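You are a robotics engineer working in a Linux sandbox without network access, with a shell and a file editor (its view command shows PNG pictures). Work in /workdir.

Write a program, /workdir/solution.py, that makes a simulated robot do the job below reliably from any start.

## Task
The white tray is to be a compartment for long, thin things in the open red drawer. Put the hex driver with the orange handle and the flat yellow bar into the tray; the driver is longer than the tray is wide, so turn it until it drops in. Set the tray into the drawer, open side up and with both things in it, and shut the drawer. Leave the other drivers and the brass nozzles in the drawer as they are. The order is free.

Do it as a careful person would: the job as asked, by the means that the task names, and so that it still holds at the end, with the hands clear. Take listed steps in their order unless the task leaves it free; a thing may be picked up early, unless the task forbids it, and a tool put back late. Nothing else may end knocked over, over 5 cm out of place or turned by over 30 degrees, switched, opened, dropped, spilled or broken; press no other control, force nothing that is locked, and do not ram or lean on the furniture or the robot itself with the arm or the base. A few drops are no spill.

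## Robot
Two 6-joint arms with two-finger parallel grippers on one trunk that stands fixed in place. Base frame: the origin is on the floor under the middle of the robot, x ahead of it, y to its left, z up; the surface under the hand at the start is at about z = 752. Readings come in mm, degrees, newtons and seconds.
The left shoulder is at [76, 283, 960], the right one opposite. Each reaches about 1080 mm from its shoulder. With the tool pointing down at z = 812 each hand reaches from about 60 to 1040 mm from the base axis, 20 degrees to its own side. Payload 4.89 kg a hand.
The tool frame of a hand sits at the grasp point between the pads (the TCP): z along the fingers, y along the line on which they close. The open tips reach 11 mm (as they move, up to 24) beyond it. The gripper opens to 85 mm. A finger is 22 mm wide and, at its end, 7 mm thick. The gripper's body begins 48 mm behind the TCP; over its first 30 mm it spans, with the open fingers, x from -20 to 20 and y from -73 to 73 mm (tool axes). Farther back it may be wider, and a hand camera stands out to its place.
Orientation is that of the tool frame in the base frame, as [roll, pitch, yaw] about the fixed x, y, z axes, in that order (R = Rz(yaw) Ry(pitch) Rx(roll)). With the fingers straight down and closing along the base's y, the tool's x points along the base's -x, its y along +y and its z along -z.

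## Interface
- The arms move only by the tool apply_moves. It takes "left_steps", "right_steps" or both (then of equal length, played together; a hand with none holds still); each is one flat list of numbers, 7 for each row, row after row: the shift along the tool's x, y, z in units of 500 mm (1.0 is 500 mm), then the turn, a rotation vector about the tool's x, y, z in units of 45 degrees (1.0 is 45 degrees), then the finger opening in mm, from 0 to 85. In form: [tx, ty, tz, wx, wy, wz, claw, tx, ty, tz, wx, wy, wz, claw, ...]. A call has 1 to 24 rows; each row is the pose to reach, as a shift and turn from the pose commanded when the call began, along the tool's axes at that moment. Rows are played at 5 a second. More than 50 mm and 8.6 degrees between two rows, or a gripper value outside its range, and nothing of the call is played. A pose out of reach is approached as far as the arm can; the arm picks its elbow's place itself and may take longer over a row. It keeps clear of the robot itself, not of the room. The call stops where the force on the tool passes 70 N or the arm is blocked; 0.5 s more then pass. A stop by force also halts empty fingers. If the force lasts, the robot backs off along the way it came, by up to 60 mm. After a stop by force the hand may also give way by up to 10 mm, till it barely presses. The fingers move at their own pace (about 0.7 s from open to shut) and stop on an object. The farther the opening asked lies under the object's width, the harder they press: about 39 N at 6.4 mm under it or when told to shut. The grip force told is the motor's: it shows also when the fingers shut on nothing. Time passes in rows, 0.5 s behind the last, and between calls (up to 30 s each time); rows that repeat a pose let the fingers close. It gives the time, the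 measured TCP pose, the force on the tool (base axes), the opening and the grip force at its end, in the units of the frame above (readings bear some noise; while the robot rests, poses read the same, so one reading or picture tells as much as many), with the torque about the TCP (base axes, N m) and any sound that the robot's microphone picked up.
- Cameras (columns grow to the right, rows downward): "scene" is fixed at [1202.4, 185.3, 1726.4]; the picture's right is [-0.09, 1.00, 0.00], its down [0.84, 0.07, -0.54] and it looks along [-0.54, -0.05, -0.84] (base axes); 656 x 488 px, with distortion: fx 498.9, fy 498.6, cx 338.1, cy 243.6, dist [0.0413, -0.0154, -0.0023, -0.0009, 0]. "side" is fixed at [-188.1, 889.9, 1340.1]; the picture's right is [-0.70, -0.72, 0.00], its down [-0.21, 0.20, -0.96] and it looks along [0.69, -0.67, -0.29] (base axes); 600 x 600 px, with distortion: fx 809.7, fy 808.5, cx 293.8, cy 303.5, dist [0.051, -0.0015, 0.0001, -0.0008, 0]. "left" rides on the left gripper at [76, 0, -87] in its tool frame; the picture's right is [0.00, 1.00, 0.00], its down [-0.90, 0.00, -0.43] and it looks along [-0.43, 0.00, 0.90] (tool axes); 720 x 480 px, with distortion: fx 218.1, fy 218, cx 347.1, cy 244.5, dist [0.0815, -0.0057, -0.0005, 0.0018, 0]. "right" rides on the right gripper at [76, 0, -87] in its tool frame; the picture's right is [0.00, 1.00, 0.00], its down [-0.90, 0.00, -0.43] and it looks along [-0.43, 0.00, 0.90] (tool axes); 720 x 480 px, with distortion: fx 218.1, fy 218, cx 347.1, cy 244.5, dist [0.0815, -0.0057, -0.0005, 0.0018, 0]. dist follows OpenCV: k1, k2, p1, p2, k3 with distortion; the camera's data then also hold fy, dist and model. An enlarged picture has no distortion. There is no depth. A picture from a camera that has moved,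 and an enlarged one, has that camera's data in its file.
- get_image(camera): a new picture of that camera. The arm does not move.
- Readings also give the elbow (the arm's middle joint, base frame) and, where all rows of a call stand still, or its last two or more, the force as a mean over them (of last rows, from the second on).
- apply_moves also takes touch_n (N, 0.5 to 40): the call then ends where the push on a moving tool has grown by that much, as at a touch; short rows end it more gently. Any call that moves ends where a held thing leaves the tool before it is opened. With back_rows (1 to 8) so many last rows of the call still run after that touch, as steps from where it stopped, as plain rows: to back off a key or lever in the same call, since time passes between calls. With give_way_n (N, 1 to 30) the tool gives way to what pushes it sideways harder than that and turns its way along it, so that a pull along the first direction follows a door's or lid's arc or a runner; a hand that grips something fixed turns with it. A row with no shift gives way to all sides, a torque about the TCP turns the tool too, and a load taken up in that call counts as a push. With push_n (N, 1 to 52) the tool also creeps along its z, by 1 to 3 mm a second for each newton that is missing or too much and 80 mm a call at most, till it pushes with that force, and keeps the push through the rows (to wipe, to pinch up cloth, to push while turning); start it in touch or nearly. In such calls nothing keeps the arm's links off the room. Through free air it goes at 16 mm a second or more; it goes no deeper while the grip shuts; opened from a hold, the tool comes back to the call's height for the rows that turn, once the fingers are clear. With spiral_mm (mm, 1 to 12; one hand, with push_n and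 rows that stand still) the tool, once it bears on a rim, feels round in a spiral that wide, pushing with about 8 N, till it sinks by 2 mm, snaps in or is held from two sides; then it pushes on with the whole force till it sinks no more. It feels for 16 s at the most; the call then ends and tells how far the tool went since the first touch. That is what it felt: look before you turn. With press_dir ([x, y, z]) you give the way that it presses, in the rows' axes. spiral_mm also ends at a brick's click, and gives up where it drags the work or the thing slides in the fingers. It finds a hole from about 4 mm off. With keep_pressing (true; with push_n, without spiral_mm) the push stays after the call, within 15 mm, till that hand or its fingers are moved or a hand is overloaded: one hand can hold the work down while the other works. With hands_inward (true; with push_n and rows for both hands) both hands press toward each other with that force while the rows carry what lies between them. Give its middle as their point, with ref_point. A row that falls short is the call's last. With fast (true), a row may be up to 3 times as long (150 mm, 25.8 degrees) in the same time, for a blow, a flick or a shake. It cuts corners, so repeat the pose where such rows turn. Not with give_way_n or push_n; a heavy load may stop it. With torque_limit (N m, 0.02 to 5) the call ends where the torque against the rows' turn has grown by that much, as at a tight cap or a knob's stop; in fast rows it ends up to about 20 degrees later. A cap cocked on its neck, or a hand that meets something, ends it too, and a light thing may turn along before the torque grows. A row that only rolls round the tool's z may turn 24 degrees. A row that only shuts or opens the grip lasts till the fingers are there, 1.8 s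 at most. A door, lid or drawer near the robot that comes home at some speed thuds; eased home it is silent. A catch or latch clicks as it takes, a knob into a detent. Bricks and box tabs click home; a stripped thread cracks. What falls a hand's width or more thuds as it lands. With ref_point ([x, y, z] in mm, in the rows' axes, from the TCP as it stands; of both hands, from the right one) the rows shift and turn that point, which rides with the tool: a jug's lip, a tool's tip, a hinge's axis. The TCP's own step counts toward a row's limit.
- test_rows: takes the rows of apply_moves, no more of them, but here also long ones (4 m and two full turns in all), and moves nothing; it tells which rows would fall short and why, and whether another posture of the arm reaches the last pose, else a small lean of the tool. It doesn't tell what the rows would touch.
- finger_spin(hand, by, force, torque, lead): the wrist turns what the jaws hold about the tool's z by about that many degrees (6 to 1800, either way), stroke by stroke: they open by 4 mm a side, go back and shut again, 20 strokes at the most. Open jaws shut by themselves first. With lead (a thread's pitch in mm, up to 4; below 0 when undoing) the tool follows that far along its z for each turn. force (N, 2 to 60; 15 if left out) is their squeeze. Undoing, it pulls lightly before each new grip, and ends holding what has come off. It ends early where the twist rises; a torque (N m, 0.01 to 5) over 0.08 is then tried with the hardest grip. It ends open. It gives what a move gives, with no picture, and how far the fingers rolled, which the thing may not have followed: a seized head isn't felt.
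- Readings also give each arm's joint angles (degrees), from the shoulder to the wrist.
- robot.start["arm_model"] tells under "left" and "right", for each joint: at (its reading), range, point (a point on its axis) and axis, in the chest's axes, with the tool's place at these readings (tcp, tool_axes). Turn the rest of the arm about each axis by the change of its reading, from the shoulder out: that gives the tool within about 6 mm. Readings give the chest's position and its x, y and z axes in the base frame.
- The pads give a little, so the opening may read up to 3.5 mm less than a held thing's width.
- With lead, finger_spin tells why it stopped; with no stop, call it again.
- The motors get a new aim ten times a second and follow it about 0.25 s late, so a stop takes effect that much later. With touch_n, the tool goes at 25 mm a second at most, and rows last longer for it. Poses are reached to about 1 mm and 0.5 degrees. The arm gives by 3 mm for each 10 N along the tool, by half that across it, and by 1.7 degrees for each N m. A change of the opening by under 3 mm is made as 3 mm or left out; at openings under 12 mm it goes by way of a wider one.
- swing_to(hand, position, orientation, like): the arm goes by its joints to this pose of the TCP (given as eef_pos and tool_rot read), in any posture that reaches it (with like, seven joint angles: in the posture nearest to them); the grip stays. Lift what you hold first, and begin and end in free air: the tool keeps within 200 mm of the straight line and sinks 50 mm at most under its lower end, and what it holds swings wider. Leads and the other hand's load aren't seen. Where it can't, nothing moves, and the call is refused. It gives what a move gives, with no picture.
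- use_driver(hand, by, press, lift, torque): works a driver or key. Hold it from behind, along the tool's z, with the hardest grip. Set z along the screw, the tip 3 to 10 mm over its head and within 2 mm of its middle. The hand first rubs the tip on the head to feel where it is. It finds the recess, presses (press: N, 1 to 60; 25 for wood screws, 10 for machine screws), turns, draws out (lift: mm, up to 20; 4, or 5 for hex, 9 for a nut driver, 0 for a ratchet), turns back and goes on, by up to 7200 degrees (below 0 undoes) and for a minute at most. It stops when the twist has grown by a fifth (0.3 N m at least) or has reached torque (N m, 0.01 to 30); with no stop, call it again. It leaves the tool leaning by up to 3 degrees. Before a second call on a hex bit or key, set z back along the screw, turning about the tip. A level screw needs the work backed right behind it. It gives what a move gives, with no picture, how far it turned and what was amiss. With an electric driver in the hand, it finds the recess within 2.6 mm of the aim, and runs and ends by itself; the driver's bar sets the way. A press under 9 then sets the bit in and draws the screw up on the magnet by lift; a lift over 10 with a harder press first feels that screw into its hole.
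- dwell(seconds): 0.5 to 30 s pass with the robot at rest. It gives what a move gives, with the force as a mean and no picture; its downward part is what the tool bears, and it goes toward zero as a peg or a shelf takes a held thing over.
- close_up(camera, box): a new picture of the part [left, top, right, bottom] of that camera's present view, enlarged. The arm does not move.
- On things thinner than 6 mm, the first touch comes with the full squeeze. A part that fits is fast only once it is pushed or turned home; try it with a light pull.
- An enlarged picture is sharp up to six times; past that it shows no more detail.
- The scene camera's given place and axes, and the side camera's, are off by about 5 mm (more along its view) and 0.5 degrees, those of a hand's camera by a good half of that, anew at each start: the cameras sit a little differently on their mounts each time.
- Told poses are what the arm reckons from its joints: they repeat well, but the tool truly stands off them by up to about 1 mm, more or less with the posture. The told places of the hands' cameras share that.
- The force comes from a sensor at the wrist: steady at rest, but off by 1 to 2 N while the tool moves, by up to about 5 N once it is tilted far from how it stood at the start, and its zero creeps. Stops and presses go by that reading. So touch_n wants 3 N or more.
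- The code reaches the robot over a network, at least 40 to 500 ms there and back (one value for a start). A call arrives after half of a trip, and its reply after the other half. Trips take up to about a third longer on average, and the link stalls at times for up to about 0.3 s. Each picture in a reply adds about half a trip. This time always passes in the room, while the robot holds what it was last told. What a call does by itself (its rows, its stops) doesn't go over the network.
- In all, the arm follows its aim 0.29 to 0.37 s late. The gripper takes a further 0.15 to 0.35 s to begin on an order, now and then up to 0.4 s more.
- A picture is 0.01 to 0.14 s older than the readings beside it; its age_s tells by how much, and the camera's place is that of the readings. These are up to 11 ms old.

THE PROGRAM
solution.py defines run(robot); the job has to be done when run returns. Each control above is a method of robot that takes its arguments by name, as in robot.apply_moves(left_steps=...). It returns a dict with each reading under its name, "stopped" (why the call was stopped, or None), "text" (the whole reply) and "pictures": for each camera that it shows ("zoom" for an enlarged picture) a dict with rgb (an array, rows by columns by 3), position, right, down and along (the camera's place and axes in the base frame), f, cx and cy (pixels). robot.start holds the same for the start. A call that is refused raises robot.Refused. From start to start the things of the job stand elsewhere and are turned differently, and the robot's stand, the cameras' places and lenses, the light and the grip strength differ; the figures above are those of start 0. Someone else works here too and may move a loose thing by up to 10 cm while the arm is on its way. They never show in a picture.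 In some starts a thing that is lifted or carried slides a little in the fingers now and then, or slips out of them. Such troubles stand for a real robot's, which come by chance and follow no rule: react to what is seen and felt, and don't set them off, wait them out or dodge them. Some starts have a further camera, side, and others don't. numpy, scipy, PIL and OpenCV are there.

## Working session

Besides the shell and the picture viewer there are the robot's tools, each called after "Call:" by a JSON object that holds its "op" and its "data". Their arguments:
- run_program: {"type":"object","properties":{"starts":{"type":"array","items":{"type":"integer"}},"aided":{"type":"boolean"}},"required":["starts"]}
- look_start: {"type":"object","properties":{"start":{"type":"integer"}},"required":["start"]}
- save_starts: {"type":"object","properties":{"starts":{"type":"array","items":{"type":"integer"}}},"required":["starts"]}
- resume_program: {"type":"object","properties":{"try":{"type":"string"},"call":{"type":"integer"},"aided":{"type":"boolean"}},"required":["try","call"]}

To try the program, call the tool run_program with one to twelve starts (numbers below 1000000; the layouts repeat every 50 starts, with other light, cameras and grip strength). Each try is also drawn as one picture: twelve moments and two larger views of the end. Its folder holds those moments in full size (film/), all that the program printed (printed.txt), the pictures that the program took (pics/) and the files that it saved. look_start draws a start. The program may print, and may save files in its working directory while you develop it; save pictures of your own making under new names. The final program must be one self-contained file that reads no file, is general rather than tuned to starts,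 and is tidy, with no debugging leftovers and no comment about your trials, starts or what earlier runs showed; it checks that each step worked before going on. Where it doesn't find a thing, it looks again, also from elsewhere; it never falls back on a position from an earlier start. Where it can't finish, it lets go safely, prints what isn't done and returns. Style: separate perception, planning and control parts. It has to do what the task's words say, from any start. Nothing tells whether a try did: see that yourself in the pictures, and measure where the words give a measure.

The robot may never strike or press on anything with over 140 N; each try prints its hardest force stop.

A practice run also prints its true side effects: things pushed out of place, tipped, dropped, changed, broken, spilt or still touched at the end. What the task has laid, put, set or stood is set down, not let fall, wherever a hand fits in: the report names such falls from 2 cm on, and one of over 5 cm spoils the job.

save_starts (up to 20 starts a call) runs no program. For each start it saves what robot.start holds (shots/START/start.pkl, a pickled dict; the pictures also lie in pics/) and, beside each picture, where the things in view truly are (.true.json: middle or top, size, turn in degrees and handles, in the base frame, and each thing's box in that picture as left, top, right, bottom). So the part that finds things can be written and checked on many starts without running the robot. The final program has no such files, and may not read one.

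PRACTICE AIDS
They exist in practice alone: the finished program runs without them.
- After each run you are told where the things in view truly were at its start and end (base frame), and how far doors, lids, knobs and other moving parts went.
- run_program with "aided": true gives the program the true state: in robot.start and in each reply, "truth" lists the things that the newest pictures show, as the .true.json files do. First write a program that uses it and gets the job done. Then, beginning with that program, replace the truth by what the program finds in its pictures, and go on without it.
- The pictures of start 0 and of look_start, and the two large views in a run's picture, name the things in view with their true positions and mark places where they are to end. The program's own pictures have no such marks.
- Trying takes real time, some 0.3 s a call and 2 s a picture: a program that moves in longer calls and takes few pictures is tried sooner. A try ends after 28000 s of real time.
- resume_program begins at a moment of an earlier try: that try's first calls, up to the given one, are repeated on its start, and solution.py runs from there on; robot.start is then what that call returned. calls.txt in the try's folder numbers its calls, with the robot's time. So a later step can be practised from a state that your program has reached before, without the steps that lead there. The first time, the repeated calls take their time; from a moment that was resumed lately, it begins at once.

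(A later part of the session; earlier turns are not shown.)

```bash
cd /workdir; sed -n 1,420p src/20_plan.py
```

```text
# ======================================================================================
# Planning: reach and clearance
# ======================================================================================

FAR = 40.0           # clearances are told up to this
CARRY_HEIGHT = 36.0  # under a carried thing: it clears the tray's rim and the clutter
DRAG_HEIGHT = 3.0    # for a thing taken off its balance, which is drawn along the top
APPROACH = 60.0      # the last stretch to a grasp, along the fingers
PUSH_RUN_UP = 22.0   # before the fingers meet the drawer's front
PIN_RUN_UP = 10.0    # above a tool that is to be pinned
PIN_TRAVEL = 190.0   # the farthest that it is slid
TIP_GAP = 1.5        # between the finger tips and what the thing lies on
LANES = {DRIVER: 17.0, BAR: 25.0}   # how far each tool is to lie from the tray's middle line

# Way points near the ends of a path: how far off they lie, and at what angle to the line to the shoulder.
RETREATS = ((0, 0), (70, 0), (180, 0), (110, 30), (110, -30), (45, 90), (45, -90))

# The least clearance and joint reserve at a place.  A plan keeps some of both for how the thing may come
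# to sit in the fingers; once it is held, a little of the obstacles' margins may be used up.
LEAST_AS_PLANNED, LEAST_AS_HELD = (1.5, 5.0), (-1.5, 0.0)


def thing_points(kind):
    """Points along the outer edges of a thing and all over its foot, in its frame."""
    points = []
    for box in kind.parts:
        xs, ys = (np.linspace(low, high, int((high - low) / 16) + 2) for low, high in (box[0:2], box[2:4]))
        points += [(x, y, z) for x in xs for y in ys for z in box[4:6]
                   if x in box[0:2] or y in box[2:4] or z == 0]
    return np.unique(np.array(points), axis=0)


class Room:
    """The obstacles, each a box with a margin for how well its place is known."""

    def __init__(self, world, without=()):
        self.boxes = [(np.eye(4), box, 10.0) for box in TRUNK]
        if world.bench is not None:
            self.boxes += [(world.bench, BENCH_SLAB, 0.0)]
            self.boxes += [(world.bench, box, 0.0) for box in BENCH_BODY]
            self.boxes += [(world.bench, box, 6.0) for box in PRINTER]
            self.boxes += [(world.drawer, box, 0.0) for box in (DRAWER_FRONT, *DRAWER_BOX)]
        self.boxes += [(pose, box, 3.0) for pose, box in world.clutter + world.contents]
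        self.boxes += [(pose, box, 1.0) for kind, pose in world.things.items() if kind not in without
                       for box in kind.parts]

    def clearance(self, points, radii=0.0, floor=-np.inf):
        """The least gap for each set of spheres; what ends at or under `floor` is left out."""
        points = np.asarray(points, np.float32)
        radii = np.asarray(radii, np.float32)
        least = np.full(len(points), FAR)
        if not len(points):
            return least
        low, high = points.min(1) - radii.max() - FAR, points.max(1) + radii.max() + FAR
        for pose, box, margin in self.boxes:
            ends = transform(pose, corners(box))
            if ends[:, 2].max() <= floor + 0.5:
                continue
            near = np.flatnonzero(np.all((low < ends.max(0)) & (high > ends.min(0)), 1))
            if len(near):
                middle, half = ends.mean(0).astype(np.float32), np.float32(np.diff(box)[::2] / 2)
                beyond = np.abs((points[near] - middle) @ np.float32(pose[:3, :3])) - half
                gap = np.linalg.norm(np.maximum(beyond, 0), axis=-1) + np.minimum(beyond.max(-1), 0)
                least[near] = np.minimum(least[near], (gap - radii).min(1) - margin)
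        return least

    def check(self, arm, poses, opening, floor=-np.inf, carried=None):
        """Clearance and joint reserve for tool poses; out of reach, the clearance is -FAR.
        The fingers may come down to `floor`.  `carried` holds points in the tool's frame."""
        spare, _, links = arm.solve(poses)
        clear = np.full(len(poses), -FAR)
        ok = np.flatnonzero(spare > 0)
        centres, radii = hand_spheres(np.broadcast_to(opening, len(poses))[ok].astype(float))
        centres = transform(poses[ok], centres)
        above = (centres[..., 2] - radii)[:, radii > 8].min(1) - floor
        gaps = [self.clearance(centres, radii, floor), self.clearance(links[ok], Arm.RADII),
                np.where(above > 0, FAR, above)]
        if carried is not None:
            gaps.append(self.clearance(transform(poses[ok], carried), floor=floor))
        clear[ok] = np.min(gaps, 0)
        return clear, spare


def strain(clear, spare):
    """The cost of being close to obstacles and to the ends of the arm's range."""
    return 1.5 * np.maximum(12 - clear, 0) + 0.6 * np.maximum(15 - spare, 0)


# ======================================================================================
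# Planning: paths
# ======================================================================================

def line(a, b, winding=0):
    """Closely spaced poses on the straight way; the turn about the vertical comes apart
    from the rest, so that what is held level at both ends stays level."""
    spin = wrap(yaw_of(b) - yaw_of(a)) + 360 * winding
    rest = Rotation.from_matrix((turn("z", -spin) @ b)[:3, :3] @ a[:3, :3].T).as_rotvec()
    count = int(max(distance(a, b) / 8, (abs(spin) + np.degrees(np.linalg.norm(rest))) / 2.5)) + 2
    share = np.linspace(0, 1, count)[:, None]
    poses = turn("z", spin * share[:, 0])
    poses[:, :3, :3] = poses[:, :3, :3] @ Rotation.from_rotvec(rest * share).as_matrix() @ a[:3, :3]
    poses[:, :3, 3] = a[:3, 3] + (b - a)[:3, 3] * share
    return poses


def straight_way(room, arm, a, b, opening, wanted, floor=-np.inf, carried=None):
    """The straight way, turning whichever way the wrist allows, if it keeps the wanted
    clearance; near its ends, what those have will do.  Else None."""
    short = wrap(yaw_of(b) - yaw_of(a))
    for winding in (0, -np.sign(short)):
        poses = line(a, b, winding)
        spare, roll, _ = arm.solve(poses)
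        if spare.min() > min(0, spare[0] - 1) and spare[-1] > 0 and np.abs(np.diff(roll)).max() < 90:
            reached = poses[spare > 0]
            clear = room.check(arm, reached, opening, floor, carried)[0]
            near_ends = [clear[end] - 1 + 0.08 * np.maximum(distance(reached, poses[end]) - 40, 0) for end in (0, -1)]
            if np.all(clear >= np.minimum(wanted, np.minimum(*near_ends))):
                return poses
    return None


def plan_path(room, arm, start, goal, opening, carried=None):
    """Poses from start to goal, by as few and short detours as will do; None if none does."""
    nodes = [start, goal]
    for end in (start, goal):
        back = np.degrees(np.arctan2(*(arm.base - end[:3, 3])[1::-1]))
        attitudes = [end] if carried is not None else [end, levelled(end, end[2, 3]) @ TOOL_DOWN]
        for pose, up, (away, bearing) in itertools.product(attitudes, (0, 50, 160), RETREATS):
            nodes.append(frame(*transform(turn("z", back + bearing), [(away, 0, up)])[0]) @ pose)
    nodes += [frame(*goal[:2, 3], start[2, 3]) @ frame(*-goal[:3, 3]) @ goal,
              frame(*start[:2, 3], goal[2, 3]) @ frame(*-start[:3, 3]) @ start]
    for end, ahead, z in itertools.product((start, goal), (430, 600), (1020, 1170)):
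        nodes.append(frame(*(arm.base[:2] + [ahead, 0] - end[:2, 3]), z - end[2, 3]) @ end)
    nodes = np.array(nodes)
    usable = room.check(arm, nodes, opening, carried=carried)[0] > 10
    usable[:2] = True
    nodes = nodes[usable]
    length = distance(nodes[:, None], nodes[None]) + 1.5 * angle_between(nodes[:, None], nodes[None]) + 40
    queue, done = [(length[0, 1], 0.0, 0, 0)], {}
    while queue and 1 not in done:
        _, cost, node, parent = heapq.heappop(queue)
        if node in done:
            continue
        way = nodes[:1] if node == 0 else straight_way(room, arm, nodes[parent], nodes[node], opening, 10.0,
                                                       carried=carried)
        if way is not None:
            done[node] = way if node == 0 else np.concatenate([done[parent], way[1:]])
            for other in set(range(len(nodes))) - set(done):
                total = cost + length[node, other]
                heapq.heappush(queue, (total + length[other, 1], total, other, node))
    return done.get(1)


def parking_pose(room, arm):
    """Out to the side, and swung farther back if there is little room there."""
    poses = frame(*arm.base[:2], 1150, arm.side * np.arange(0, 41, 10)) @ frame(265, 315 * arm.side) @ TOOL_DOWN
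    return poses[np.argmax(np.minimum(room.check(arm, poses, WIDE_OPEN)[0], 25))]


def plan_look(room, arm, camera_in_tool, target, reach, now, opening, avoid=()):
    """A tool pose that brings the target into the free part of the hand camera's picture,
    from about `reach` away, unhidden and as steeply as may be, and not as in the poses to avoid."""
    yaw, lean, away = grid(np.arange(-150, 151, 15), np.arange(-10, 41, 10), (reach, 0.8 * reach))
    poses = frame(yaw=yaw) @ TOOL_DOWN @ turn("y", -lean)
    cameras = poses @ camera_in_tool
    sight = cameras[:, :3, :3] @ [0.0, -np.sin(np.radians(19)), np.cos(np.radians(19))]
    poses[:, :3, 3] = target - away[:, None] * sight - cameras[:, :3, 3]
    clear, spare = room.check(arm, poses, opening)
    cost = np.degrees(np.arccos(-sight[:, 2])) + 0.1 * np.abs(yaw) + 0.04 * angle_between(poses, now)
    cost += 50 * (1 - away / reach) + strain(clear - 20, spare)
    rays = target - (away[:, None] * np.linspace(0.15, 0.85, 12))[..., None] * sight[:, None]
    cost += 40 * (room.clearance(rays, floor=target[2] + CLUTTER_HEIGHT) < 10)
    for other in avoid:
        cost += np.maximum(90 - angle_between(poses, other), 0)
    cost[clear < 15] = np.inf
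    return poses[np.argmin(cost)] if np.isfinite(cost.min()) else None


# ======================================================================================
# Planning: grasps and places
# ======================================================================================

@dataclass
class Grasp:
    hand: str
    kind: Kind
    tool: np.ndarray   # the tool in the thing's frame, as the fingers come down
    held: np.ndarray   # the same once they have shut, which squares the thing up
    floor: float       # what lies under the tips, over the thing's foot
    opening: float
    balanced: bool     # the thing hangs level from this grasp
    cost: float

    @property
    def pins(self):
        """The fingers stay shut, and only press on the thing's top."""
        return self.opening == 0

    def pick_pose(self, world):
        return world.things[self.kind] @ self.tool

    def hover_pose(self, world):
        return self.pick_pose(world) @ frame(z=-APPROACH)

    def lifted_pose(self, world):
        return frame(z=self.lift_height()) @ self.pick_pose(world)

    def lift_height(self):
        return CARRY_HEIGHT if self.balanced else 0.0 if self.pins else DRAG_HEIGHT


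def release_opening(kind):
    return max(kind.thickness + 8, 14.0)


def riders(world, kind):
    """The thing and what moves with it."""
    return (kind, *world.load()) if kind is TRAY else (kind,)


def grasp_table(kind, plain):
    """Ways to take a thing, in its frame.  The fingers may lean along it, stand askew to
    it and cant a little sideways; `plain` keeps to the nearly upright, square ones."""
    leans = (0, -12, 12) if plain else (0, -12, 12, -24, 24, -35, 35, -45, 45, -55, 55)
    skews, cants = ((0,), (0,)) if plain else ((0, -12, 12, -24, 24), (0, -10, 10))
    site, flip, lean, skew, cant, slack = grid(range(len(kind.sites)), (0, 180), leans, skews, cants, (9.0, 4.5))
    x, y, floor, direction = np.array(kind.sites, float)[site.astype(int)].T
    slope, height = np.radians(np.abs(lean)), kind.extent[5] - floor
    footprint = 2 * FINGER_HALF_WIDTH / np.cos(slope) + height * np.tan(slope)
    opening = kind.thickness / np.cos(np.radians(skew)) + footprint * np.tan(np.radians(np.abs(skew))) + 2 * slack
    opening = np.maximum(opening + height * np.tan(np.radians(np.abs(cant))), 13.0)
    attitude = TOOL_DOWN @ turn("y", lean) @ turn("x", cant)
    low_corner = FINGER_HALF_WIDTH * np.abs(attitude[:, 2, 0]) + (opening / 2 + FINGER_TIP) * np.abs(attitude[:, 2, 1])
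    tips = frame(9 * attitude[:, 0, 2], 0, floor + TIP_GAP + low_corner)
    tool, held = (frame(x, y, 0, direction + flip + angle) @ tips @ attitude @ frame(z=-tip_reach(kind.thickness))
                  for angle in (skew, 0))
    offset = np.abs(np.where(direction == 0, x - kind.balance, y))
    balanced = (cant == 0) & ((offset < 36) & (np.abs(lean) < 36) if kind is TRAY else offset < 16)
    cost = 0.5 * np.abs(lean) + 1.2 * np.abs(skew) + 2.5 * np.abs(cant) + 0.5 * offset + 1.5 * (9 - slack)
    central = (direction == 0) & (offset < 16)
    cost += 25 * (kind is TRAY) * ~central
    keep = central if plain else slice(None)
    return tool[keep], held[keep], floor[keep], opening[keep], balanced[keep], cost[keep]


def pin_table(kind):
    """Ways to press an edge of the shut finger tips on a tool's top, laid out like grasps."""
    along = np.linspace(kind.outline[:, 0].min() + 6, kind.outline[:, 0].max() - 6, 7)
    x, heading, lean = grid(along, np.arange(0, 360, 15), np.outer((20, 32, 44, 56, 66), (-1, 1)).ravel())
    tool = (frame(x, 0, kind.extent[5], heading) @ TOOL_DOWN @ turn("y", lean)
            @ frame(FINGER_HALF_WIDTH * np.sign(lean), 0, -tip_reach(0)))
    nothing = np.zeros(len(x))
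    return tool, tool, nothing, nothing, nothing > 0, 0.3 * np.abs(lean) + 0.2 * np.abs(x - kind.balance)


def find_grasps(world, arms, kind, plain=False, pin=False):
    """The grasps that an arm can reach and come down to, cheapest first."""
    pose = world.things[kind]
    tool, held, floor, opening, balanced, cost = pin_table(kind) if pin else grasp_table(kind, plain)
    if not pin and pose[2, 3] > world.ground_under(pose)[2] + TRAY_FLOOR + 1:   # keep off what props it up
        tool, held = frame(z=2.5) @ tool, frame(z=2.5) @ held
    room, others = Room(world), Room(world, without=riders(world, kind))
    beside = Room(world, without=(kind,))
    squared = pose @ tool @ inverse(held)
    for miss in world.misses:
        cost = cost + 40 * (distance(pose @ tool, miss) + angle_between(pose @ tool, miss) < 14)
    points = thing_points(kind)
    squeeze = min(0.0, others.clearance(transform(pose, points)[None], floor=pose[2, 3])[0] - 2)
    grasps = []
    for hand, arm in arms.items():
        lifted = frame(z=np.where(balanced, CARRY_HEIGHT, PIN_RUN_UP if pin else DRAG_HEIGHT)) @ pose @ tool
        stages = [(beside, pose @ tool, opening), (beside, lifted, opening),
                  (room, pose @ tool @ frame(z=-APPROACH), opening),
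                  (beside, pose @ tool @ frame(z=-APPROACH / 3), opening)]
        ok = np.flatnonzero(np.min([arm.solve(poses)[0] for _, poses, _ in stages], 0) > 0)
        if not pin:   # nor may anything else come between the fingers as they shut
            stages += [(beside, pose @ tool, opening + share * (kind.thickness - opening)) for share in (0.4, 0.8)]
        clear, spare = np.full(len(ok), FAR), np.full(len(ok), np.inf)
        for obstacles, poses, gaps in stages:
            stage = obstacles.check(arm, poses[ok], gaps[ok], pose[2, 3] + floor[0])
            clear, spare = np.minimum(clear, stage[0]), np.minimum(spare, stage[1])
            ok, clear, spare = (values[clear > 0] for values in (ok, clear, spare))
        free = others.clearance(transform(squared[ok], points), floor=pose[2, 3]) > squeeze
        rises = others.clearance(transform(frame(z=CARRY_HEIGHT) @ squared[ok], points)) > 0
        grasps += [Grasp(hand, kind, tool[i], held[i], floor[i], opening[i], bool(balanced[i] and up), cost[i] + extra)
                   for i, extra, up in zip(ok[free], strain(clear, spare)[free], rises[free])]
    return sorted(grasps, key=lambda grasp: grasp.cost)


def still_fits(world, arm, grasp):
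    """Whether a grasp holds good after the things have been seen anew."""
    poses = np.array([grasp.pick_pose(world), grasp.lifted_pose(world),
                      grasp.pick_pose(world) @ frame(z=-APPROACH / 3), grasp.hover_pose(world)])
    floor = world.things[grasp.kind][2, 3] + grasp.floor
    return Room(world, without=(grasp.kind,)).check(arm, poses, grasp.opening, floor)[0].min() > -1.0


def rate_places(world, arm, kind, held, places, least=LEAST_AS_PLANNED):
    """The cost of setting the held thing down at each pose and drawing the hand back."""
    room = Room(world, without=riders(world, kind))
    floor = places[:, 2, 3].min() + (TRAY_FLOOR if kind is TRAY else 0.0)
    tools = places @ held
    cost = np.zeros(len(places))
    for poses in (tools, frame(z=CARRY_HEIGHT) @ tools, tools @ frame(z=-APPROACH)):
        ok = np.flatnonzero(np.isfinite(cost))
        clear, spare = room.check(arm, poses[ok], release_opening(kind), floor)
        cost[ok] = np.where((clear > least[0]) & (spare > least[1]), np.maximum(cost[ok], strain(clear, spare)), np.inf)
    return cost


def lanes_in_tray(world, kind):
    """Poses along the tray's length, and their costs: beside the other tool's lane, and
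    leaving a strip along each long wall for the finger that will lift the tray."""
    lane = LANES[kind]
    y, x, yaw = grid([side * (lane + more) for side in (-1, 1) for more in (0, 3, -4, 6, -10, 11)],
                     (0,) if kind is DRIVER else (0, -14, 14), (0, 180))
    places = levelled(world.things[TRAY], world.things[TRAY][2, 3]) @ frame(x, y, TRAY_FLOOR, yaw)
    others = Room(world, without=(kind, TRAY))
    free = others.clearance(transform(places, thing_points(kind)), floor=places[0, 2, 3]) > 3
    return places[free], (2.0 * np.abs(np.abs(y) - lane) + 0.3 * np.abs(x))[free]


def spots_in_drawer(world):
    """Tray poses on the drawer's floor with the most room around them, and their costs."""
    inside = (inverse(world.drawer) @ world.bench)[0, 3]
    x, y, yaw = grid(np.arange(DRAWER_INSIDE[0] + 62, inside - 62, 5), np.arange(-185, 186, 8), np.arange(-90, 90, 6))
    places = world.drawer @ frame(x, y, DRAWER_FLOOR, yaw)
    room = np.full(len(places), FAR)
    obstacles = [transform(pose, [(a, b, 0) for a in np.linspace(*box[0:2], 9) for b in box[2:4]])
                 for pose, box in world.contents]
    obstacles += [transform(pose, thing_points(kind)) for kind, pose in world.things.items()
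                  if kind in world.loose_tools() and not world.on_bench(kind)]
    for points in obstacles:
        beyond = np.abs(transform(inverse(places), points)[..., :2]) - TRAY.extent[1:4:2]
        room = np.minimum(room, (np.linalg.norm(np.maximum(beyond, 0), axis=-1)).min(1))
    ends = transform(frame(x, y, 0, yaw), corners(TRAY.extent))
    room = np.min([room, ends[..., 0].min(1) - DRAWER_INSIDE[0], inside - ends[..., 0].max(1),
                   DRAWER_INSIDE[3] - np.abs(ends[..., 1]).max(1)], 0)
    best = [i for i in np.argsort(-room)[:40] if room[i] > 4]
    return (np.concatenate([places[best], places[best] @ turn("z", 180)]), np.tile(2 * (FAR - room[best]), 2))


def best_place(world, arm, kind, held, goals, now, least=LEAST_AS_PLANNED):
    """The cheapest of the goals (poses and costs) for a thing that is held at `now`."""
    places, cost = goals
    if not len(places):
        return None, np.inf
    turning = np.abs(arm.solve(places @ held)[1] - arm.solve(now[None])[1])
    cost = cost + rate_places(world, arm, kind, held, places, least) + 0.04 * turning
    return (places[np.argmin(cost)], cost.min()) if np.isfinite(cost.min()) else (None, np.inf)


def distinct(grasps, count):
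    """The cheapest grasps of each hand, skipping those that hold a thing the same way."""
    chosen = {hand: {} for hand in HANDS}
    for grasp in grasps:
        if len(chosen[grasp.hand]) < count:
            key = (*np.round(grasp.held[:3, :3], 1).ravel(), *np.round(grasp.held[:2, 3] / 40))
            chosen[grasp.hand].setdefault(key, grasp)
    return sorted((grasp for of_hand in chosen.values() for grasp in of_hand.values()), key=lambda grasp: grasp.cost)


def plan_transfer(world, arms, grasps, goals, with_way=False):
    """The cheapest balanced grasp from which one of the goals can be reached, or None.
    `with_way` also makes sure that there is a way to it."""
    best, least = None, np.inf
    for grasp in distinct([grasp for grasp in grasps if grasp.balanced], 14):
        if grasp.cost >= least:
            break
        arm = arms[grasp.hand]
        place, cost = best_place(world, arm, grasp.kind, grasp.held, goals, grasp.pick_pose(world))
        if grasp.cost + cost < least and (not with_way or can_carry(world, arm, grasp, place)):
            best, least = grasp, grasp.cost + cost
    return best


def free_spots(world, kind):
    """Poses on the bench with room around them, and their costs, the nearest first."""
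    now = world.things[kind]
    x, y, spin = grid(np.arange(40, 380, 20), np.arange(-380, 481, 25), (0, -25, 25, -50, 50, -90, 90))
    places = world.bench @ frame(x, y, BENCH_TOP)
    places[:, :3, :3] = turn("z", yaw_of(now) + spin)[:, :3, :3]
    points = transform(places, thing_points(kind)[::2])
    room = Room(world, without=riders(world, kind)).clearance(points, floor=BENCH_TOP)
    room = np.minimum(room, transform(inverse(world.bench), points)[..., 0].min(1) + 10)
    cost = 0.15 * distance(places, now) + 0.2 * np.abs(spin) + 1.5 * np.maximum(32 - room, 0)
    order = [i for i in np.argsort(cost) if room[i] > 15]
    return places[order], cost[order]


def moved(world, kind, place):
    """The world after the thing, with all that rides on it, has been set at the place."""
    shift = place @ inverse(world.things[kind])
    return world.with_things({rider: shift @ world.things[rider] for rider in riders(world, kind)})


def plan_carry(world, arm, grasp, held, now, place):
    """The way of the tool from `now`, with the thing in hand, to above its place."""
    room = Room(world, without=riders(world, grasp.kind))
    carried = transform(inverse(held), thing_points(grasp.kind))
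    above = frame(z=grasp.lift_height()) @ place @ held
    if grasp.balanced:
        return plan_path(room, arm, now, above, grasp.kind.thickness, carried)
    return straight_way(room, arm, now, above, min(grasp.opening, grasp.kind.thickness), 5.0, place[2, 3], carried)


def can_carry(world, arm, grasp, place):
    return plan_carry(world, arm, grasp, grasp.held, grasp.lifted_pose(world), place) is not None


def plan_relay(world, arms, grasps, serves, quick):
    """A move that brings the thing to a free spot on the bench, where `serves` holds.
    `quick` weeds out spots at little cost.  None if there is no such move."""
    kind = grasps[0].kind
    places, costs = free_spots(world, kind)
    keep = quick(places)
    if grasps[0].pins:
        keep &= (angle_between(places, world.things[kind]) < 1) & (distance(places, world.things[kind]) < PIN_TRAVEL)
    places, costs = places[keep], costs[keep]
    grasps = distinct(grasps, 12)
```

```bash
cd /workdir; sed -n 420,640p src/20_plan.py; cat src/30_control.py
```

```text
    grasps = distinct(grasps, 12)
    reach = [arms[grasp.hand].solve(frame(z=grasp.lift_height()) @ places @ grasp.held)[0] > 0 for grasp in grasps]
    pairs = sorted((costs[i] + grasp.cost + (0 if grasp.balanced else 15), i, g)
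                   for g, grasp in enumerate(grasps) for i in np.flatnonzero(reach[g])[:150])
    verdicts = {}
    for _, i, g in pairs[:600]:
        grasp, arm = grasps[g], arms[grasps[g].hand]
        if not verdicts.get(i, True) or np.isinf(rate_places(world, arm, kind, grasp.held, places[i:i + 1])[0]):
            continue
        if not can_carry(world, arm, grasp, places[i]):
            continue
        verdicts[i] = serves(moved(world, kind, places[i]))
        if verdicts[i]:
            remoteness = 3 * (distance(places, places[i]) + angle_between(places, places[i]))
            nearest = np.argsort(remoteness)[:40]
            return Move(grasp, "bench", (places[nearest], remoteness[nearest]))
    return None


# ======================================================================================
# Planning: what to move next
# ======================================================================================

@dataclass
class Move:
    """Take a thing by this grasp and bring it into the tray or the drawer, or to a spot."""
    grasp: Grasp
    goal: str
    spots: tuple = None   # poses and their costs, the best first, if only these will do

    def goals(self, world, chosen=None, blocked=()):
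        """The poses that will do, and their costs.  These favour the one chosen before,
        unless the thing would not go down there."""
        places, cost = self.spots or (lanes_in_tray(world, self.grasp.kind) if self.goal == "tray"
                                      else spots_in_drawer(world))
        if chosen is not None:
            cost = cost + np.minimum(2 * distance(places, chosen) + angle_between(places, chosen), 25)
        for place in blocked[1:]:
            cost = cost + 5 * np.maximum(12 - distance(places, place), 0)
        return places, cost


def first(plans):
    """The first of the plans that has come to something, or None."""
    return next(filter(None, plans), None)


def reached_upright(arm, places, reserve=8.0):
    """Whether the arm gets its fingers straight down over the middle of each pose."""
    poses = frame(z=30 + CARRY_HEIGHT) @ places @ TOOL_DOWN
    return np.maximum(arm.solve(poses)[0], arm.solve(poses @ turn("z", 90))[0]) > reserve


def plain_grasps(kind, hands):
    tool, held, floor, opening, _, cost = grasp_table(kind, plain=True)
    return [Grasp(hand, kind, tool[i], held[i], floor[i], opening[i], True, cost[i])
            for hand in hands for i in np.argsort(cost)]


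def lifters(world, arms, kind):
    """The hands that can lift a thing from where it lies by a plain grasp."""
    return {grasp.hand for grasp in find_grasps(world, arms, kind, plain=True) if grasp.balanced}


def tray_serves(world, arms, drawer_spots, tool_grasps):
    """Whether the tray can be filled where it stands, and be lifted into the drawer then."""
    for kind, grasps in tool_grasps.items():
        lanes = lanes_in_tray(world, kind)
        if plan_transfer(world, arms, grasps, lanes) is None:
            hands = {grasp.hand for grasp in grasps} or HANDS
            if plan_transfer(world, arms, plain_grasps(kind, hands), lanes) is None:
                return False
    return plan_transfer(world, arms, find_grasps(world, arms, TRAY, plain=True), drawer_spots) is not None


def plan_tray_relay(world, arms, tool_grasps, serves):
    grasps = find_grasps(world, arms, TRAY)
    if not grasps:
        return None
    needed = [{grasp.hand for grasp in of_tool} or HANDS for of_tool in tool_grasps.values()] + [HANDS]
    for reserve in (8.0, -12.9):
        def quick(places):
            reached = {hand: reached_upright(arms[hand], places, reserve) for hand in HANDS}
            return np.all([np.any([reached[hand] for hand in hands], 0) for hands in needed], 0)
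        relay = plan_relay(world, arms, grasps, serves, quick)
        if relay:
            return relay
    return None


def plan_fetch(world, arms, kind, grasps, hands=HANDS):
    """Bring a thing to where one of these hands can lift it: in the fingers if they get a
    fair hold of it, else, if it is a tool, under their tips."""
    def quick(places):
        return np.any([reached_upright(arms[hand], places) for hand in hands], 0)

    def serves(after):
        return not lifters(after, arms, kind).isdisjoint(hands)

    def holds():
        fair = [grasp for grasp in grasps if grasp.cost < 90]
        yield fair
        yield kind in TOOLS and find_grasps(world, arms, kind, pin=True)
        yield grasps[len(fair):]

    return first(plan_relay(world, arms, some, serves, quick) for some in holds() if some)


def plan_tidying(world, arms):
    """Bring a tool that has strayed in the tray back to its lane, to make room for the other
    tool or for the fingers.  One that lies too near a wall to be taken is slid away from it."""
    strays = {kind: local for kind, local in world.load().items()
              if abs(abs(local[1, 3]) - LANES[kind]) > 5 or abs(wrap(yaw_of(local), 180)) > 6}
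    for kind in strays:
        places, cost = lanes_in_tray(world, kind)
        easy = [grasp for grasp in find_grasps(world, arms, kind) if grasp.cost < 60]
        grasp = plan_transfer(world, arms, easy, (places[cost < 10], cost[cost < 10]), with_way=True)
        if grasp:
            return Move(grasp, "tray")
    for kind, local in strays.items():
        middle = transform(local, kind.outline).mean(0)[1]
        if abs(middle) > LANES[kind] + 5:
            place = world.things[TRAY] @ frame(y=np.copysign(LANES[kind] - 4, middle) - middle) @ local
            for grasp in find_grasps(world, arms, kind, pin=True)[:20]:
                if can_carry(world, arms[grasp.hand], grasp, place):
                    return Move(grasp, "tray", (place[None], np.zeros(1)))
    return None


def still_open(world, arms, relay):
    """Whether a relay that was planned with the tray left out can be made all the same."""
    grasp, arm, place = relay.grasp, arms[relay.grasp.hand], relay.spots[0][0]
    return (distance(world.things[TRAY], place) > 170 and still_fits(world, arm, grasp)
            and can_carry(world, arm, grasp, place))


def plan_move(world, arms):
    """The next thing to move: tools out of tight spots, the tray within reach, the tools
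    into it, by way of a handier spot if need be, and then the tray into the drawer.
    None if nothing can be moved."""
    tool_grasps = {kind: find_grasps(world, arms, kind) for kind in world.loose_tools()}
    drawer_spots = None if world.tray_stowed() else spots_in_drawer(world)

    def serves(after):
        return tray_serves(after, arms, drawer_spots, tool_grasps)

    def serves_elsewhere(after):
        return distance(after.things[TRAY], world.things[TRAY]) > 80 and serves(after)

    def moves():
        for kind, grasps in tool_grasps.items():
            if not any(grasp.balanced for grasp in grasps):
                yield plan_fetch(world, arms, kind, grasps)
        if not tool_grasps:
            grasp = plan_transfer(world, arms, find_grasps(world, arms, TRAY), drawer_spots, with_way=True)
            yield grasp and Move(grasp, "drawer")
        if world.on_bench(TRAY) and not serves(world):
            yield plan_tidying(world, arms)
            yield plan_tray_relay(world, arms, tool_grasps, serves)
            if not lifters(world, arms, TRAY):
                yield plan_fetch(world, arms, TRAY, find_grasps(world, arms, TRAY))
        for kind, grasps in tool_grasps.items():
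            grasp = plan_transfer(world, arms, grasps, lanes_in_tray(world, kind), with_way=True)
            yield grasp and Move(grasp, "tray")
        yield plan_tidying(world, arms)
        for kind, grasps in tool_grasps.items():
            lanes = lanes_in_tray(world, kind)
            hands = [hand for hand in HANDS if hand not in lifters(world, arms, kind)
                     and plan_transfer(world, arms, plain_grasps(kind, [hand]), lanes)]
            yield hands and plan_fetch(world, arms, kind, grasps, hands)
        hemmed_in = [kind for kind in tool_grasps if not lifters(world, arms, kind)]
        if world.on_bench(TRAY):
            bare = world.with_things(dict.fromkeys(riders(world, TRAY)))
            for kind in hemmed_in:
                relay = plan_fetch(bare, arms, kind, find_grasps(bare, arms, kind))
                yield relay and plan_tray_relay(world, arms, {}, lambda after: still_open(after, arms, relay))
            if not hemmed_in:
                yield plan_tray_relay(world, arms, tool_grasps, serves_elsewhere)

    return first(moves())


def plan_push(world, arms):
    """The hand to shut the drawer with, and its pose in the drawer's frame as the shut
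    fingers touch the front.  None if neither hand gets all the way."""
    y, lean, yaw = grid(np.arange(-150, 151, 30), (22, 30, 14), (0, -20, 20))
    pushes = frame(0, y, DRAWER_FRONT[5] - 32, yaw) @ TOOL_DOWN @ turn("y", -lean) @ frame(z=-tip_reach(0))
    tips = corners((-FINGER_HALF_WIDTH, FINGER_HALF_WIDTH, -FINGER_TIP, FINGER_TIP, tip_reach(0), tip_reach(0)))
    pushes[:, 0, 3] -= transform(pushes, tips)[..., 0].max(1)
    costs = []
    for arm in arms.values():
        cost = 0.05 * np.abs(y) + 0.3 * np.abs(lean - 22) + 0.2 * np.abs(yaw)
        for travel in np.linspace(0, world.drawer_gap(), 4):
            drawer = world.drawer @ frame(travel)
            room = Room(replace(world, drawer=drawer, things={}, contents=[]))
            clear, spare = room.check(arm, drawer @ frame(-PUSH_RUN_UP) @ pushes, 0.0)
            touching = room.check(arm, drawer @ frame(-4) @ pushes, 0.0)
            cost = cost + np.where(np.minimum(clear, touching[0]) > 2, strain(clear, spare), np.inf)
        costs.append(cost)
    hand, index = np.unravel_index(np.argmin(costs), np.shape(costs))
    return (list(arms)[hand], pushes[index]) if np.isfinite(np.min(costs)) else None


# ======================================================================================
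# Control
# ======================================================================================

class Body:
    """The robot's moves and senses, with its latest readings."""
    MOST_ROWS = 24

    def __init__(self, robot):
        self.robot = robot
        self.reading = robot.start
        self.opening = {hand: WIDE_OPEN for hand in HANDS}   # as last asked for
        self.moved = False

    def pose(self, hand):
        pose = frame(*self.reading[f"{hand}_eef_pos"])
        pose[:3, :3] = Rotation.from_euler("xyz", self.reading[f"{hand}_tool_rot"], degrees=True).as_matrix()
        return pose

    def gap(self, hand):
        return self.reading[f"{hand}_finger_gap"]

    def play(self, hand, poses, **options):
        """One call, with a row for each pose.  Returns why it stopped, or None."""
        steps = inverse(self.pose(hand)) @ np.asarray(poses)
        turns = Rotation.from_matrix(steps[:, :3, :3]).as_rotvec(degrees=True)
        rows = np.column_stack([steps[:, :3, 3] / 500, turns / 45, np.full(len(steps), self.opening[hand])])
        self.reading = self.robot.apply_moves(**{f"{hand}_steps": rows.ravel().tolist()}, **options)
        self.moved = True
        return self.reading["stopped"]

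    def follow(self, hand, path, stride=45.0, **options):
        """Go along a path, by `stride` a row at most, easing in and out."""
        effort = np.maximum(distance(path[1:], path[:-1]) / stride,
                            angle_between(path[1:], path[:-1]) / min(6.5, stride / 4))
        done = np.concatenate([[0], np.cumsum(effort)])
        for leg in np.array_split(np.arange(1, len(path)), int(done[-1] / (self.MOST_ROWS - 3)) + 1):
            first, last = done[leg[0] - 1], done[leg[-1]]
            weights = np.ones(min(int(np.ceil(last - first)) + 1, self.MOST_ROWS))
            weights[[0, -1]] = 0.5
            marks = np.interp(first + (last - first) * np.cumsum(weights) / weights.sum(), done, range(len(path)))
            stopped = self.play(hand, [self.between(path, mark) for mark in marks], **options)
            if stopped:
                return stopped
        return None

    @staticmethod
    def between(path, mark):
        index = min(int(mark), len(path) - 2)
        step, part = inverse(path[index]) @ path[index + 1], frame()
        part[:3, 3] = step[:3, 3] * (mark - index)
        part[:3, :3] = Rotation.from_rotvec(Rotation.from_matrix(step[:3, :3]).as_rotvec() * (mark - index)).as_matrix()
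        return path[index] @ part

    def go(self, hand, goal, stride=30.0, **options):
        return self.follow(hand, line(self.pose(hand), goal), stride, **options)

    def back_off(self, hand, path):
        """Retrace the last stretch of a path on which the hand has been stopped."""
        now = self.pose(hand)
        reached = np.argmin(distance(path, now) + angle_between(path, now))
        self.follow(hand, np.concatenate([[now], path[reached::-1][:10]]), 15.0)

    def set_fingers(self, hand, opening):
        """Open or shut the fingers where the hand is; gives the gap they come to."""
        self.opening[hand] = float(np.clip(opening, 0, WIDE_OPEN))
        self.play(hand, [self.pose(hand)] * 2)
        return self.gap(hand)
```

```bash
cd /workdir; cat src/40_job.py
```

```text
class Eyes:
    """Takes pictures; the hands' cameras are corrected by what they see of the fingers."""

    def __init__(self, body, arms):
        self.body, self.arms = body, arms
        self.cameras = {name: Camera(picture) for name, picture in body.robot.start["pictures"].items()}
        self.mounts = {hand: inverse(body.pose(hand)) @ self.cameras[hand].pose for hand in HANDS}
        self.shifts = {hand: np.zeros(3) for hand in HANDS}

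    def view(self, name):
        return self.prepare(name, self.body.robot.get_image(camera=name)["pictures"][name], whole=True)

    def all_views(self):
        """A view from every camera; till the robot has moved, those of the start will do."""
        if self.body.moved:
            return [self.view(name) for name in self.cameras]
        return [self.prepare(name, picture, whole=True) for name, picture in self.body.robot.start["pictures"].items()]

    def close_up(self, hand, points):
        camera = self.cameras[hand]
        camera.pose = self.body.pose(hand) @ self.mounts[hand]
        reply = self.body.robot.close_up(camera=hand, box=camera.box_around(points))
        return self.prepare(hand, reply["pictures"]["zoom"], whole=False)

    def prepare(self, name, picture, whole):
        view = View(picture)
        if name in HANDS:
            tool, gap = self.body.pose(name), self.body.gap(name)
            shift = camera_shift(view, tool, gap) if whole and gap > WIDE_OPEN - 5 else None
            self.shifts[name] = self.shifts[name] if shift is None else shift
            view.pose[:3, 3] += tool[:3, :3] @ self.shifts[name]
        for hand, arm in self.arms.items():
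            tool = self.body.pose(hand)
            centres, radii = hand_spheres(np.array(self.body.gap(hand)))
            view.spheres += (*zip(transform(tool, centres), radii), *zip(arm.solve(tool[None])[2][0], Arm.RADII))
        return view


# ======================================================================================
# The job
# ======================================================================================

class Job:
    MOST_SETBACKS = 16
    MOST_MOVES = 32
    OVERVIEWS = ((165, 250), (165, -130))                         # on the bench
    FURTHER_VIEWS = ((330, 60), (540, -20), (110, 480), (110, -400), (60, 60), (480, 330))

    def __init__(self, robot):
        self.body = Body(robot)
        self.arms = {hand: Arm(robot.start, hand) for hand in HANDS}
        self.eyes = Eyes(self.body, self.arms)
        self.world = World()
        self.last_seen = {}   # Kind -> where a thing was before it was lost from view
        self.looks = []       # poses from which the hands have looked in vain
        self.surveyed = self.shut = False

    def run(self):
        setbacks = 0
        for _ in range(self.MOST_MOVES):
            try:
                self.step()
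            except Setback as setback:
                print(f"Setback: {setback}.")
                setbacks += 1
                if setbacks > self.MOST_SETBACKS:
                    raise Stuck("too many steps have failed") from setback
            if self.shut:
                return
        raise Stuck("too many moves were needed")

    def step(self):
        if not self.surveyed:
            self.survey()
        for kind in (TRAY, *TOOLS):
            if kind not in self.world.things:
                self.locate(kind)
        if self.world.tray_stowed() and not self.world.loose_tools():
            self.shut_drawer()
            return
        move = plan_move(self.world, self.arms)
        if move is None:
            self.looks += [self.body.pose(hand) for hand in HANDS]
            self.survey_bench()
            raise Setback("no way was found to take the next thing")
        handled = riders(self.world, move.grasp.kind)
        self.approach(move.grasp)
        if move.grasp.pins:
            self.draw_out(move)
        else:
            self.transfer(move)
        self.inspect(move.grasp.hand, (TRAY, *TOOLS) if move.goal == "drawer" else
                     (TRAY, *handled) if move.goal == "tray" else handled)

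    def unfinished(self):
        """What is not known to be done."""
        world = self.world
        left = [f"the {kind.name} is not in the tray" for kind in world.loose_tools()]
        left += [] if TRAY in world.things and world.tray_stowed() else ["the tray is not in the drawer"]
        return left + ([] if self.shut else ["the drawer is not shut"])

    # ---- Moving through free air ----

    def travel(self, hand, goal, opening):
        body = self.body
        path = plan_path(Room(self.world), self.arms[hand], body.pose(hand), goal, max(opening, body.gap(hand)))
        if path is None:
            raise Setback(f"the {hand} hand has no free way")
        body.opening[hand] = opening
        try:
            self.arrive(hand, path, 45.0)
        except Setback:
            body.back_off(hand, path)
            raise

    def arrive(self, hand, path, stride):
        stopped = self.body.follow(hand, path, stride)
        if stopped or distance(self.body.pose(hand), path[-1]) > 6 + 0.015 * distance(path[0], path[-1]):
            raise Setback(f"the {hand} hand did not get through ({stopped or 'out of reach'})")

    def park(self, hand):
        goal = parking_pose(Room(self.world), self.arms[hand])
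        if distance(self.body.pose(hand), goal) > 30:
            self.travel(hand, goal, WIDE_OPEN)

    def make_way(self, hand):
        self.park(HANDS[1 - HANDS.index(hand)])

    # ---- Looking ----

    def look_at(self, target, reach):
        """Bring a hand's camera over a point, the nearer hand if it can; gives that hand."""
        def farness(hand):
            return np.linalg.norm(self.arms[hand].base - target) + 0.3 * distance(self.body.pose(hand), frame(*target))

        for hand in sorted(HANDS, key=farness):
            goal = plan_look(Room(self.world), self.arms[hand], self.eyes.mounts[hand], target, reach,
                             self.body.pose(hand), WIDE_OPEN, self.looks)
            if goal is not None:
                self.make_way(hand)
                self.travel(hand, goal, WIDE_OPEN)
                return hand
        return None

    def survey(self):
        """Find the drawer and the bench, roughly at first, and then all that lies about."""
        for x in (None, 380, 480):
            if x is not None:
                for hand, arm in self.arms.items():
                    self.travel(hand, frame(x, 200 * arm.side, 1200) @ TOOL_DOWN, WIDE_OPEN)
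            views = self.eyes.all_views()
            if self.place_furniture(views):
                break
        else:
            raise Stuck("the open drawer was not found")
        self.survey_drawer(views)
        self.survey_bench()
        self.surveyed = True

    def place_furniture(self, views):
        drawer = find_drawer(views)
        bench = None if drawer is None else find_bench(views, drawer)
        if bench is not None:
            self.world.drawer, self.world.bench = drawer, bench
        return bench is not None

    def survey_drawer(self, views):
        world = self.world
        hand = self.look_at(transform(world.drawer, [(0.5 * world.drawer_gap(), 0, DRAWER_FLOOR + 60)])[0], 440)
        view = hand and self.eyes.view(hand)
        if not view or find_drawer([view]) is None or not self.place_furniture([view, *views]):
            self.looks += [self.body.pose(hand)] if hand else []
            raise Setback("the drawer does not show from above")
        world.contents = find_contents(view, world)

    def survey_bench(self):
        world, views, grains = self.world, [], {}
        self.forget(list(world.things))
        for x, y in self.OVERVIEWS:
            hand = self.look_at(transform(world.bench, [(x, y, BENCH_TOP)])[0], 400)
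            if hand is None:
                continue
            views.append(self.eyes.view(hand))
            for kind in (TRAY, *TOOLS):
                seen = search(views[-1], world, kind)
                grain = seen and np.linalg.norm(seen.pose[:3, 3] - views[-1].position) / seen.share
                if seen and grain < grains.get(kind, np.inf):
                    world.things[kind], grains[kind] = seen.pose, grain
                    self.refresh(self.close_up(hand, [kind]), [kind], known_way=False)
        for kind in (TRAY, *TOOLS):
            if kind not in world.things:
                self.locate(kind)
        world.clutter = find_clutter(views, world)

    def locate(self, kind):
        """Search for a thing: where it last was, where any camera glimpses it, and then everywhere."""
        world = self.world
        former = [self.last_seen[kind]] if kind in self.last_seen else []
        glimpses = (search(self.eyes.view(name), world, kind, share=0.35) for name in self.eyes.cameras)
        sweep = [*transform(world.bench, [(x, y, BENCH_TOP) for x, y in self.OVERVIEWS + self.FURTHER_VIEWS]),
                 *transform(world.drawer, [(world.drawer_gap() / 2, y, DRAWER_FLOOR) for y in (120, -120)])]
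        for target in itertools.chain(former, (seen.pose[:3, 3] for seen in glimpses if seen), sweep, sweep):
            hand = self.look_at(target, 270)
            seen = hand and search(self.eyes.view(hand), world, kind)
            if seen and np.linalg.norm(seen.pose[:3, 3] - target) > 90:
                hand = self.look_at(seen.pose[:3, 3], 270) or hand
                seen = search(self.eyes.view(hand), world, kind) or seen
            if seen:
                world.things[kind] = seen.pose
                self.refresh(self.close_up(hand, [kind]), [kind], known_way=False)
                self.looks.clear()
                return
            self.looks += [self.body.pose(hand)] if hand else []
        raise Stuck(f"the {kind.name} was not found")

    def close_up(self, hand, kinds):
        return self.eyes.close_up(hand, np.concatenate([
            transform(self.world.things[kind], corners(grown(kind.extent, 18))) for kind in kinds]))

    def forget(self, kinds):
        for kind in set(kinds) & set(self.world.things):
            self.last_seen[kind] = self.world.ground_under(self.world.things.pop(kind))

    def refresh(self, view, kinds, known_way=True):
        """Bring the things up to date with a view; gives those that were not where expected."""
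        missed = []
        for kind in kinds:
            seen = settle(view, self.world, kind, self.world.things[kind], known_way)
            if seen and seen.share > 0.3:
                self.world.shift(kind, seen.pose)
            else:
                missed.append(kind)
        return missed

    def inspect(self, hand, kinds, view=None):
        """Look closely at things.  Those that have gone are searched for, from here and
        from higher up, or else forgotten."""
        missed = self.refresh(view or self.close_up(hand, kinds), kinds)
        for rise in (0, 130):
            if missed and (not rise or self.rise(hand, rise)):
                view = self.eyes.view(hand)
                for kind in list(missed):
                    seen = search(view, self.world, kind)
                    if seen:
                        self.world.shift(kind, seen.pose)
                        missed.remove(kind)
        if missed:
            self.forget(missed)
            raise Setback(f"the {' and the '.join(kind.name for kind in missed)} cannot be seen where expected")

    def rise(self, hand, height):
        """Go straight up, if there is room."""
        now = self.body.pose(hand)
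        path = straight_way(Room(self.world, without=TOOLS), self.arms[hand], now, frame(z=height) @ now,
                            self.body.gap(hand), 10.0)
        return path is not None and not self.body.follow(hand, path, 30.0)

    # ---- Handling ----

    def holds(self, hand, kind):
        return self.body.opening[hand] == 0 and 0.5 * kind.thickness < self.body.gap(hand) < kind.thickness + 4

    def approach(self, grasp):
        """Bring the hand above a thing, until a look from there finds it in line with the fingers."""
        hand, kind = grasp.hand, grasp.kind
        handled = riders(self.world, kind)
        self.make_way(hand)
        for _ in range(4):
            try:
                self.travel(hand, grasp.hover_pose(self.world), grasp.opening)
            except Setback:
                self.world.misses.append(grasp.pick_pose(self.world))
                raise
            self.inspect(hand, handled)
            if riders(self.world, kind) != handled or not still_fits(self.world, self.arms[hand], grasp):
                raise Setback(f"the {kind.name} cannot be taken as planned")
            if distance(self.body.pose(hand), grasp.hover_pose(self.world)) < 15:
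                return
        raise Setback(f"the {kind.name} does not stay put")

    def transfer(self, move):
        """Take a thing and deliver it.  If that fails, it has to be looked for anew."""
        handled = riders(self.world, move.grasp.kind)
        try:
            self.take(move.grasp)
            self.deliver(move)
        except Setback:
            self.set_aside(move.grasp)
            self.forget(handled)
            raise

    def take(self, grasp):
        """Come down on a thing, shut the fingers on it and lift it."""
        body, hand, kind = self.body, grasp.hand, grasp.kind
        pick = grasp.pick_pose(self.world)
        body.go(hand, pick @ frame(z=-0.65 * APPROACH))
        body.go(hand, pick, touch_n=6)
        if distance(body.pose(hand), pick) > 4:
            self.world.misses.append(pick)
            raise Setback(f"the fingers met something above the {kind.name}")
        body.set_fingers(hand, 0)
        if not self.holds(hand, kind):
            self.world.misses.append(pick)
            raise Setback(f"the fingers missed the {kind.name}")
        self.arrive(hand, line(body.pose(hand), frame(z=grasp.lift_height()) @ body.pose(hand)), 12.0)

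    def check_hold(self, grasp, held, also=()):
        """Make sure of the grip and measure it.  Gives the tool in the thing's frame, and the view."""
        hand, kind = grasp.hand, grasp.kind
        if not self.holds(hand, kind):
            raise Setback(f"the {kind.name} has slipped out of the fingers")
        tool = self.body.pose(hand)
        self.world = moved(self.world, kind, tool @ inverse(held))
        if not grasp.balanced:
            return held, None
        view = self.close_up(hand, [kind, *also])
        pose = see_in_hand(view, kind, self.world.things[kind])
        if pose is not None:
            self.world = moved(self.world, kind, pose)
        return inverse(self.world.things[kind]) @ tool, view

    def deliver(self, move):
        """Carry the held thing to its goal and set it down there."""
        grasp, body = move.grasp, self.body
        hand, kind, arm = grasp.hand, grasp.kind, self.arms[grasp.hand]
        held, _ = self.check_hold(grasp, grasp.held)
        place, blocked = None, []
        for _ in range(8):
            checked = place is not None
            goals = move.goals(self.world, place, blocked)
            place, _ = best_place(self.world, arm, kind, held, goals, body.pose(hand), LEAST_AS_HELD)
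            path = None if place is None else plan_carry(self.world, arm, grasp, held, body.pose(hand), place)
            if path is None:
                raise Setback(f"the {kind.name} cannot be brought to its place")
            self.arrive(hand, path, 30.0)
            if checked and distance(path[0], path[-1]) < 8 and angle_between(path[0], path[-1]) < 4:
                if self.lower(hand, kind, place @ held, slack=min(7 + 4 * len(blocked), 15)):
                    self.world = moved(self.world, kind, place)
                    self.release(hand, release_opening(kind))
                    return
                blocked.append(place)
            held, view = self.check_hold(grasp, held, [TRAY] * (move.goal == "tray"))
            if move.goal == "tray":
                self.inspect(hand, [TRAY], view)
        raise Setback(f"the {kind.name} does not go down into its place")

    def lower(self, hand, kind, goal, slack):
        """Set the held thing down by touch.  If it comes to rest too high, lift it again."""
        above = self.body.pose(hand)
        self.body.go(hand, frame(z=-10) @ goal, touch_n=4)
        if not self.holds(hand, kind):
            raise Setback(f"the {kind.name} has slipped out of the fingers")
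        if self.body.pose(hand)[2, 3] < goal[2, 3] + slack:
            return True
        self.body.go(hand, above, 12.0)
        return False

    def draw_out(self, move):
        """Pin a tool under the shut finger tips and slide it to its spot."""
        grasp, body = move.grasp, self.body
        hand, contact = grasp.hand, grasp.pick_pose(self.world)
        place = move.spots[0][0]
        body.go(hand, frame(z=PIN_RUN_UP) @ contact, touch_n=6)
        body.go(hand, frame(z=-5) @ contact, 2.0, touch_n=3)
        if distance(body.pose(hand), contact) < 3.5:
            pressing = frame(z=-1.5) @ body.pose(hand)
            body.follow(hand, line(pressing, frame(*(place - self.world.things[grasp.kind])[:3, 3]) @ pressing), 10.0)
            self.world.things[grasp.kind] = place
        else:
            self.world.misses.append(contact)
        body.go(hand, frame(z=PIN_RUN_UP) @ body.pose(hand), 12.0)
        body.go(hand, body.pose(hand) @ frame(z=-APPROACH), 15.0)

    def release(self, hand, opening):
        self.body.set_fingers(hand, opening)
        self.body.go(hand, self.body.pose(hand) @ frame(z=-APPROACH), 15.0)

    def set_aside(self, grasp):
        """After a failed step: put what is still held on a free spot, and get the fingers clear."""
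        if self.holds(grasp.hand, grasp.kind):
            places, costs = free_spots(self.world, grasp.kind)
            try:
                return self.deliver(Move(grasp, "bench", (places[:300], costs[:300])))
            except Setback as setback:
                print(f"Setback: {setback}.")
        self.world = moved(self.world, grasp.kind, self.body.pose(grasp.hand) @ inverse(grasp.held))
        self.let_go(grasp.hand, grasp.opening)

    def let_go(self, hand, opening):
        """Set down whatever the hand holds right where it is, and draw the fingers back."""
        if self.body.opening[hand] == 0 and self.body.gap(hand) > 1:
            self.body.go(hand, frame(z=-220) @ self.body.pose(hand), touch_n=4)
        self.release(hand, max(opening, self.body.gap(hand)))

    def shut_drawer(self):
        plan = plan_push(self.world, self.arms)
        if plan is None:
            raise Stuck("neither hand can push the drawer home")
        hand, push = plan
        self.make_way(hand)
        start = self.world.drawer @ frame(-PUSH_RUN_UP) @ push
        self.travel(hand, frame(z=70) @ start, 0.0)
        self.arrive(hand, line(self.body.pose(hand), start), 20.0)
        for _ in range(3):
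            if self.push_drawer(hand, push) and self.world.drawer_gap() < 8:
                self.shut = True
                return
        raise Stuck(f"the drawer stopped {self.world.drawer_gap():.0f} mm short of home")

    def push_drawer(self, hand, push):
        """Meet the drawer's front softly, slide it in and ease it home.  Tells whether it came to a stop."""
        body, world = self.body, self.world
        gap = world.drawer_gap()
        for travel, stride, force in ((8, 2.0, 12), (gap - 22, 5.0, 12), (gap + 14, 1.0, 10)):
            stopped = body.go(hand, world.drawer @ frame(max(travel, 8)) @ push, stride, touch_n=force)
            if stopped:
                break
        travelled = (inverse(world.drawer) @ body.pose(hand))[0, 3] - push[0, 3]
        world.drawer = world.drawer @ frame(max(travelled, 0))
        body.go(hand, world.drawer @ frame(-2 * PUSH_RUN_UP) @ push, 15.0)
        return stopped is not None


def run(robot):
    job = Job(robot)
    try:
        job.run()
    except (Stuck, robot.Refused) as trouble:
        for hand in HANDS:
            if job.body.opening[hand] == 0:
                job.let_go(hand, job.body.gap(hand) + 10)
        print(f"Gave up: {trouble}. Not done: {'; '.join(job.unfinished())}.")
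    else:
        print("Done: both things lie in the tray, the tray is in the drawer, and the drawer is shut.")
    for hand in HANDS:
        try:
            job.park(hand)
        except (Setback, robot.Refused) as trouble:
            print(f"Not parked: {trouble}.")
```

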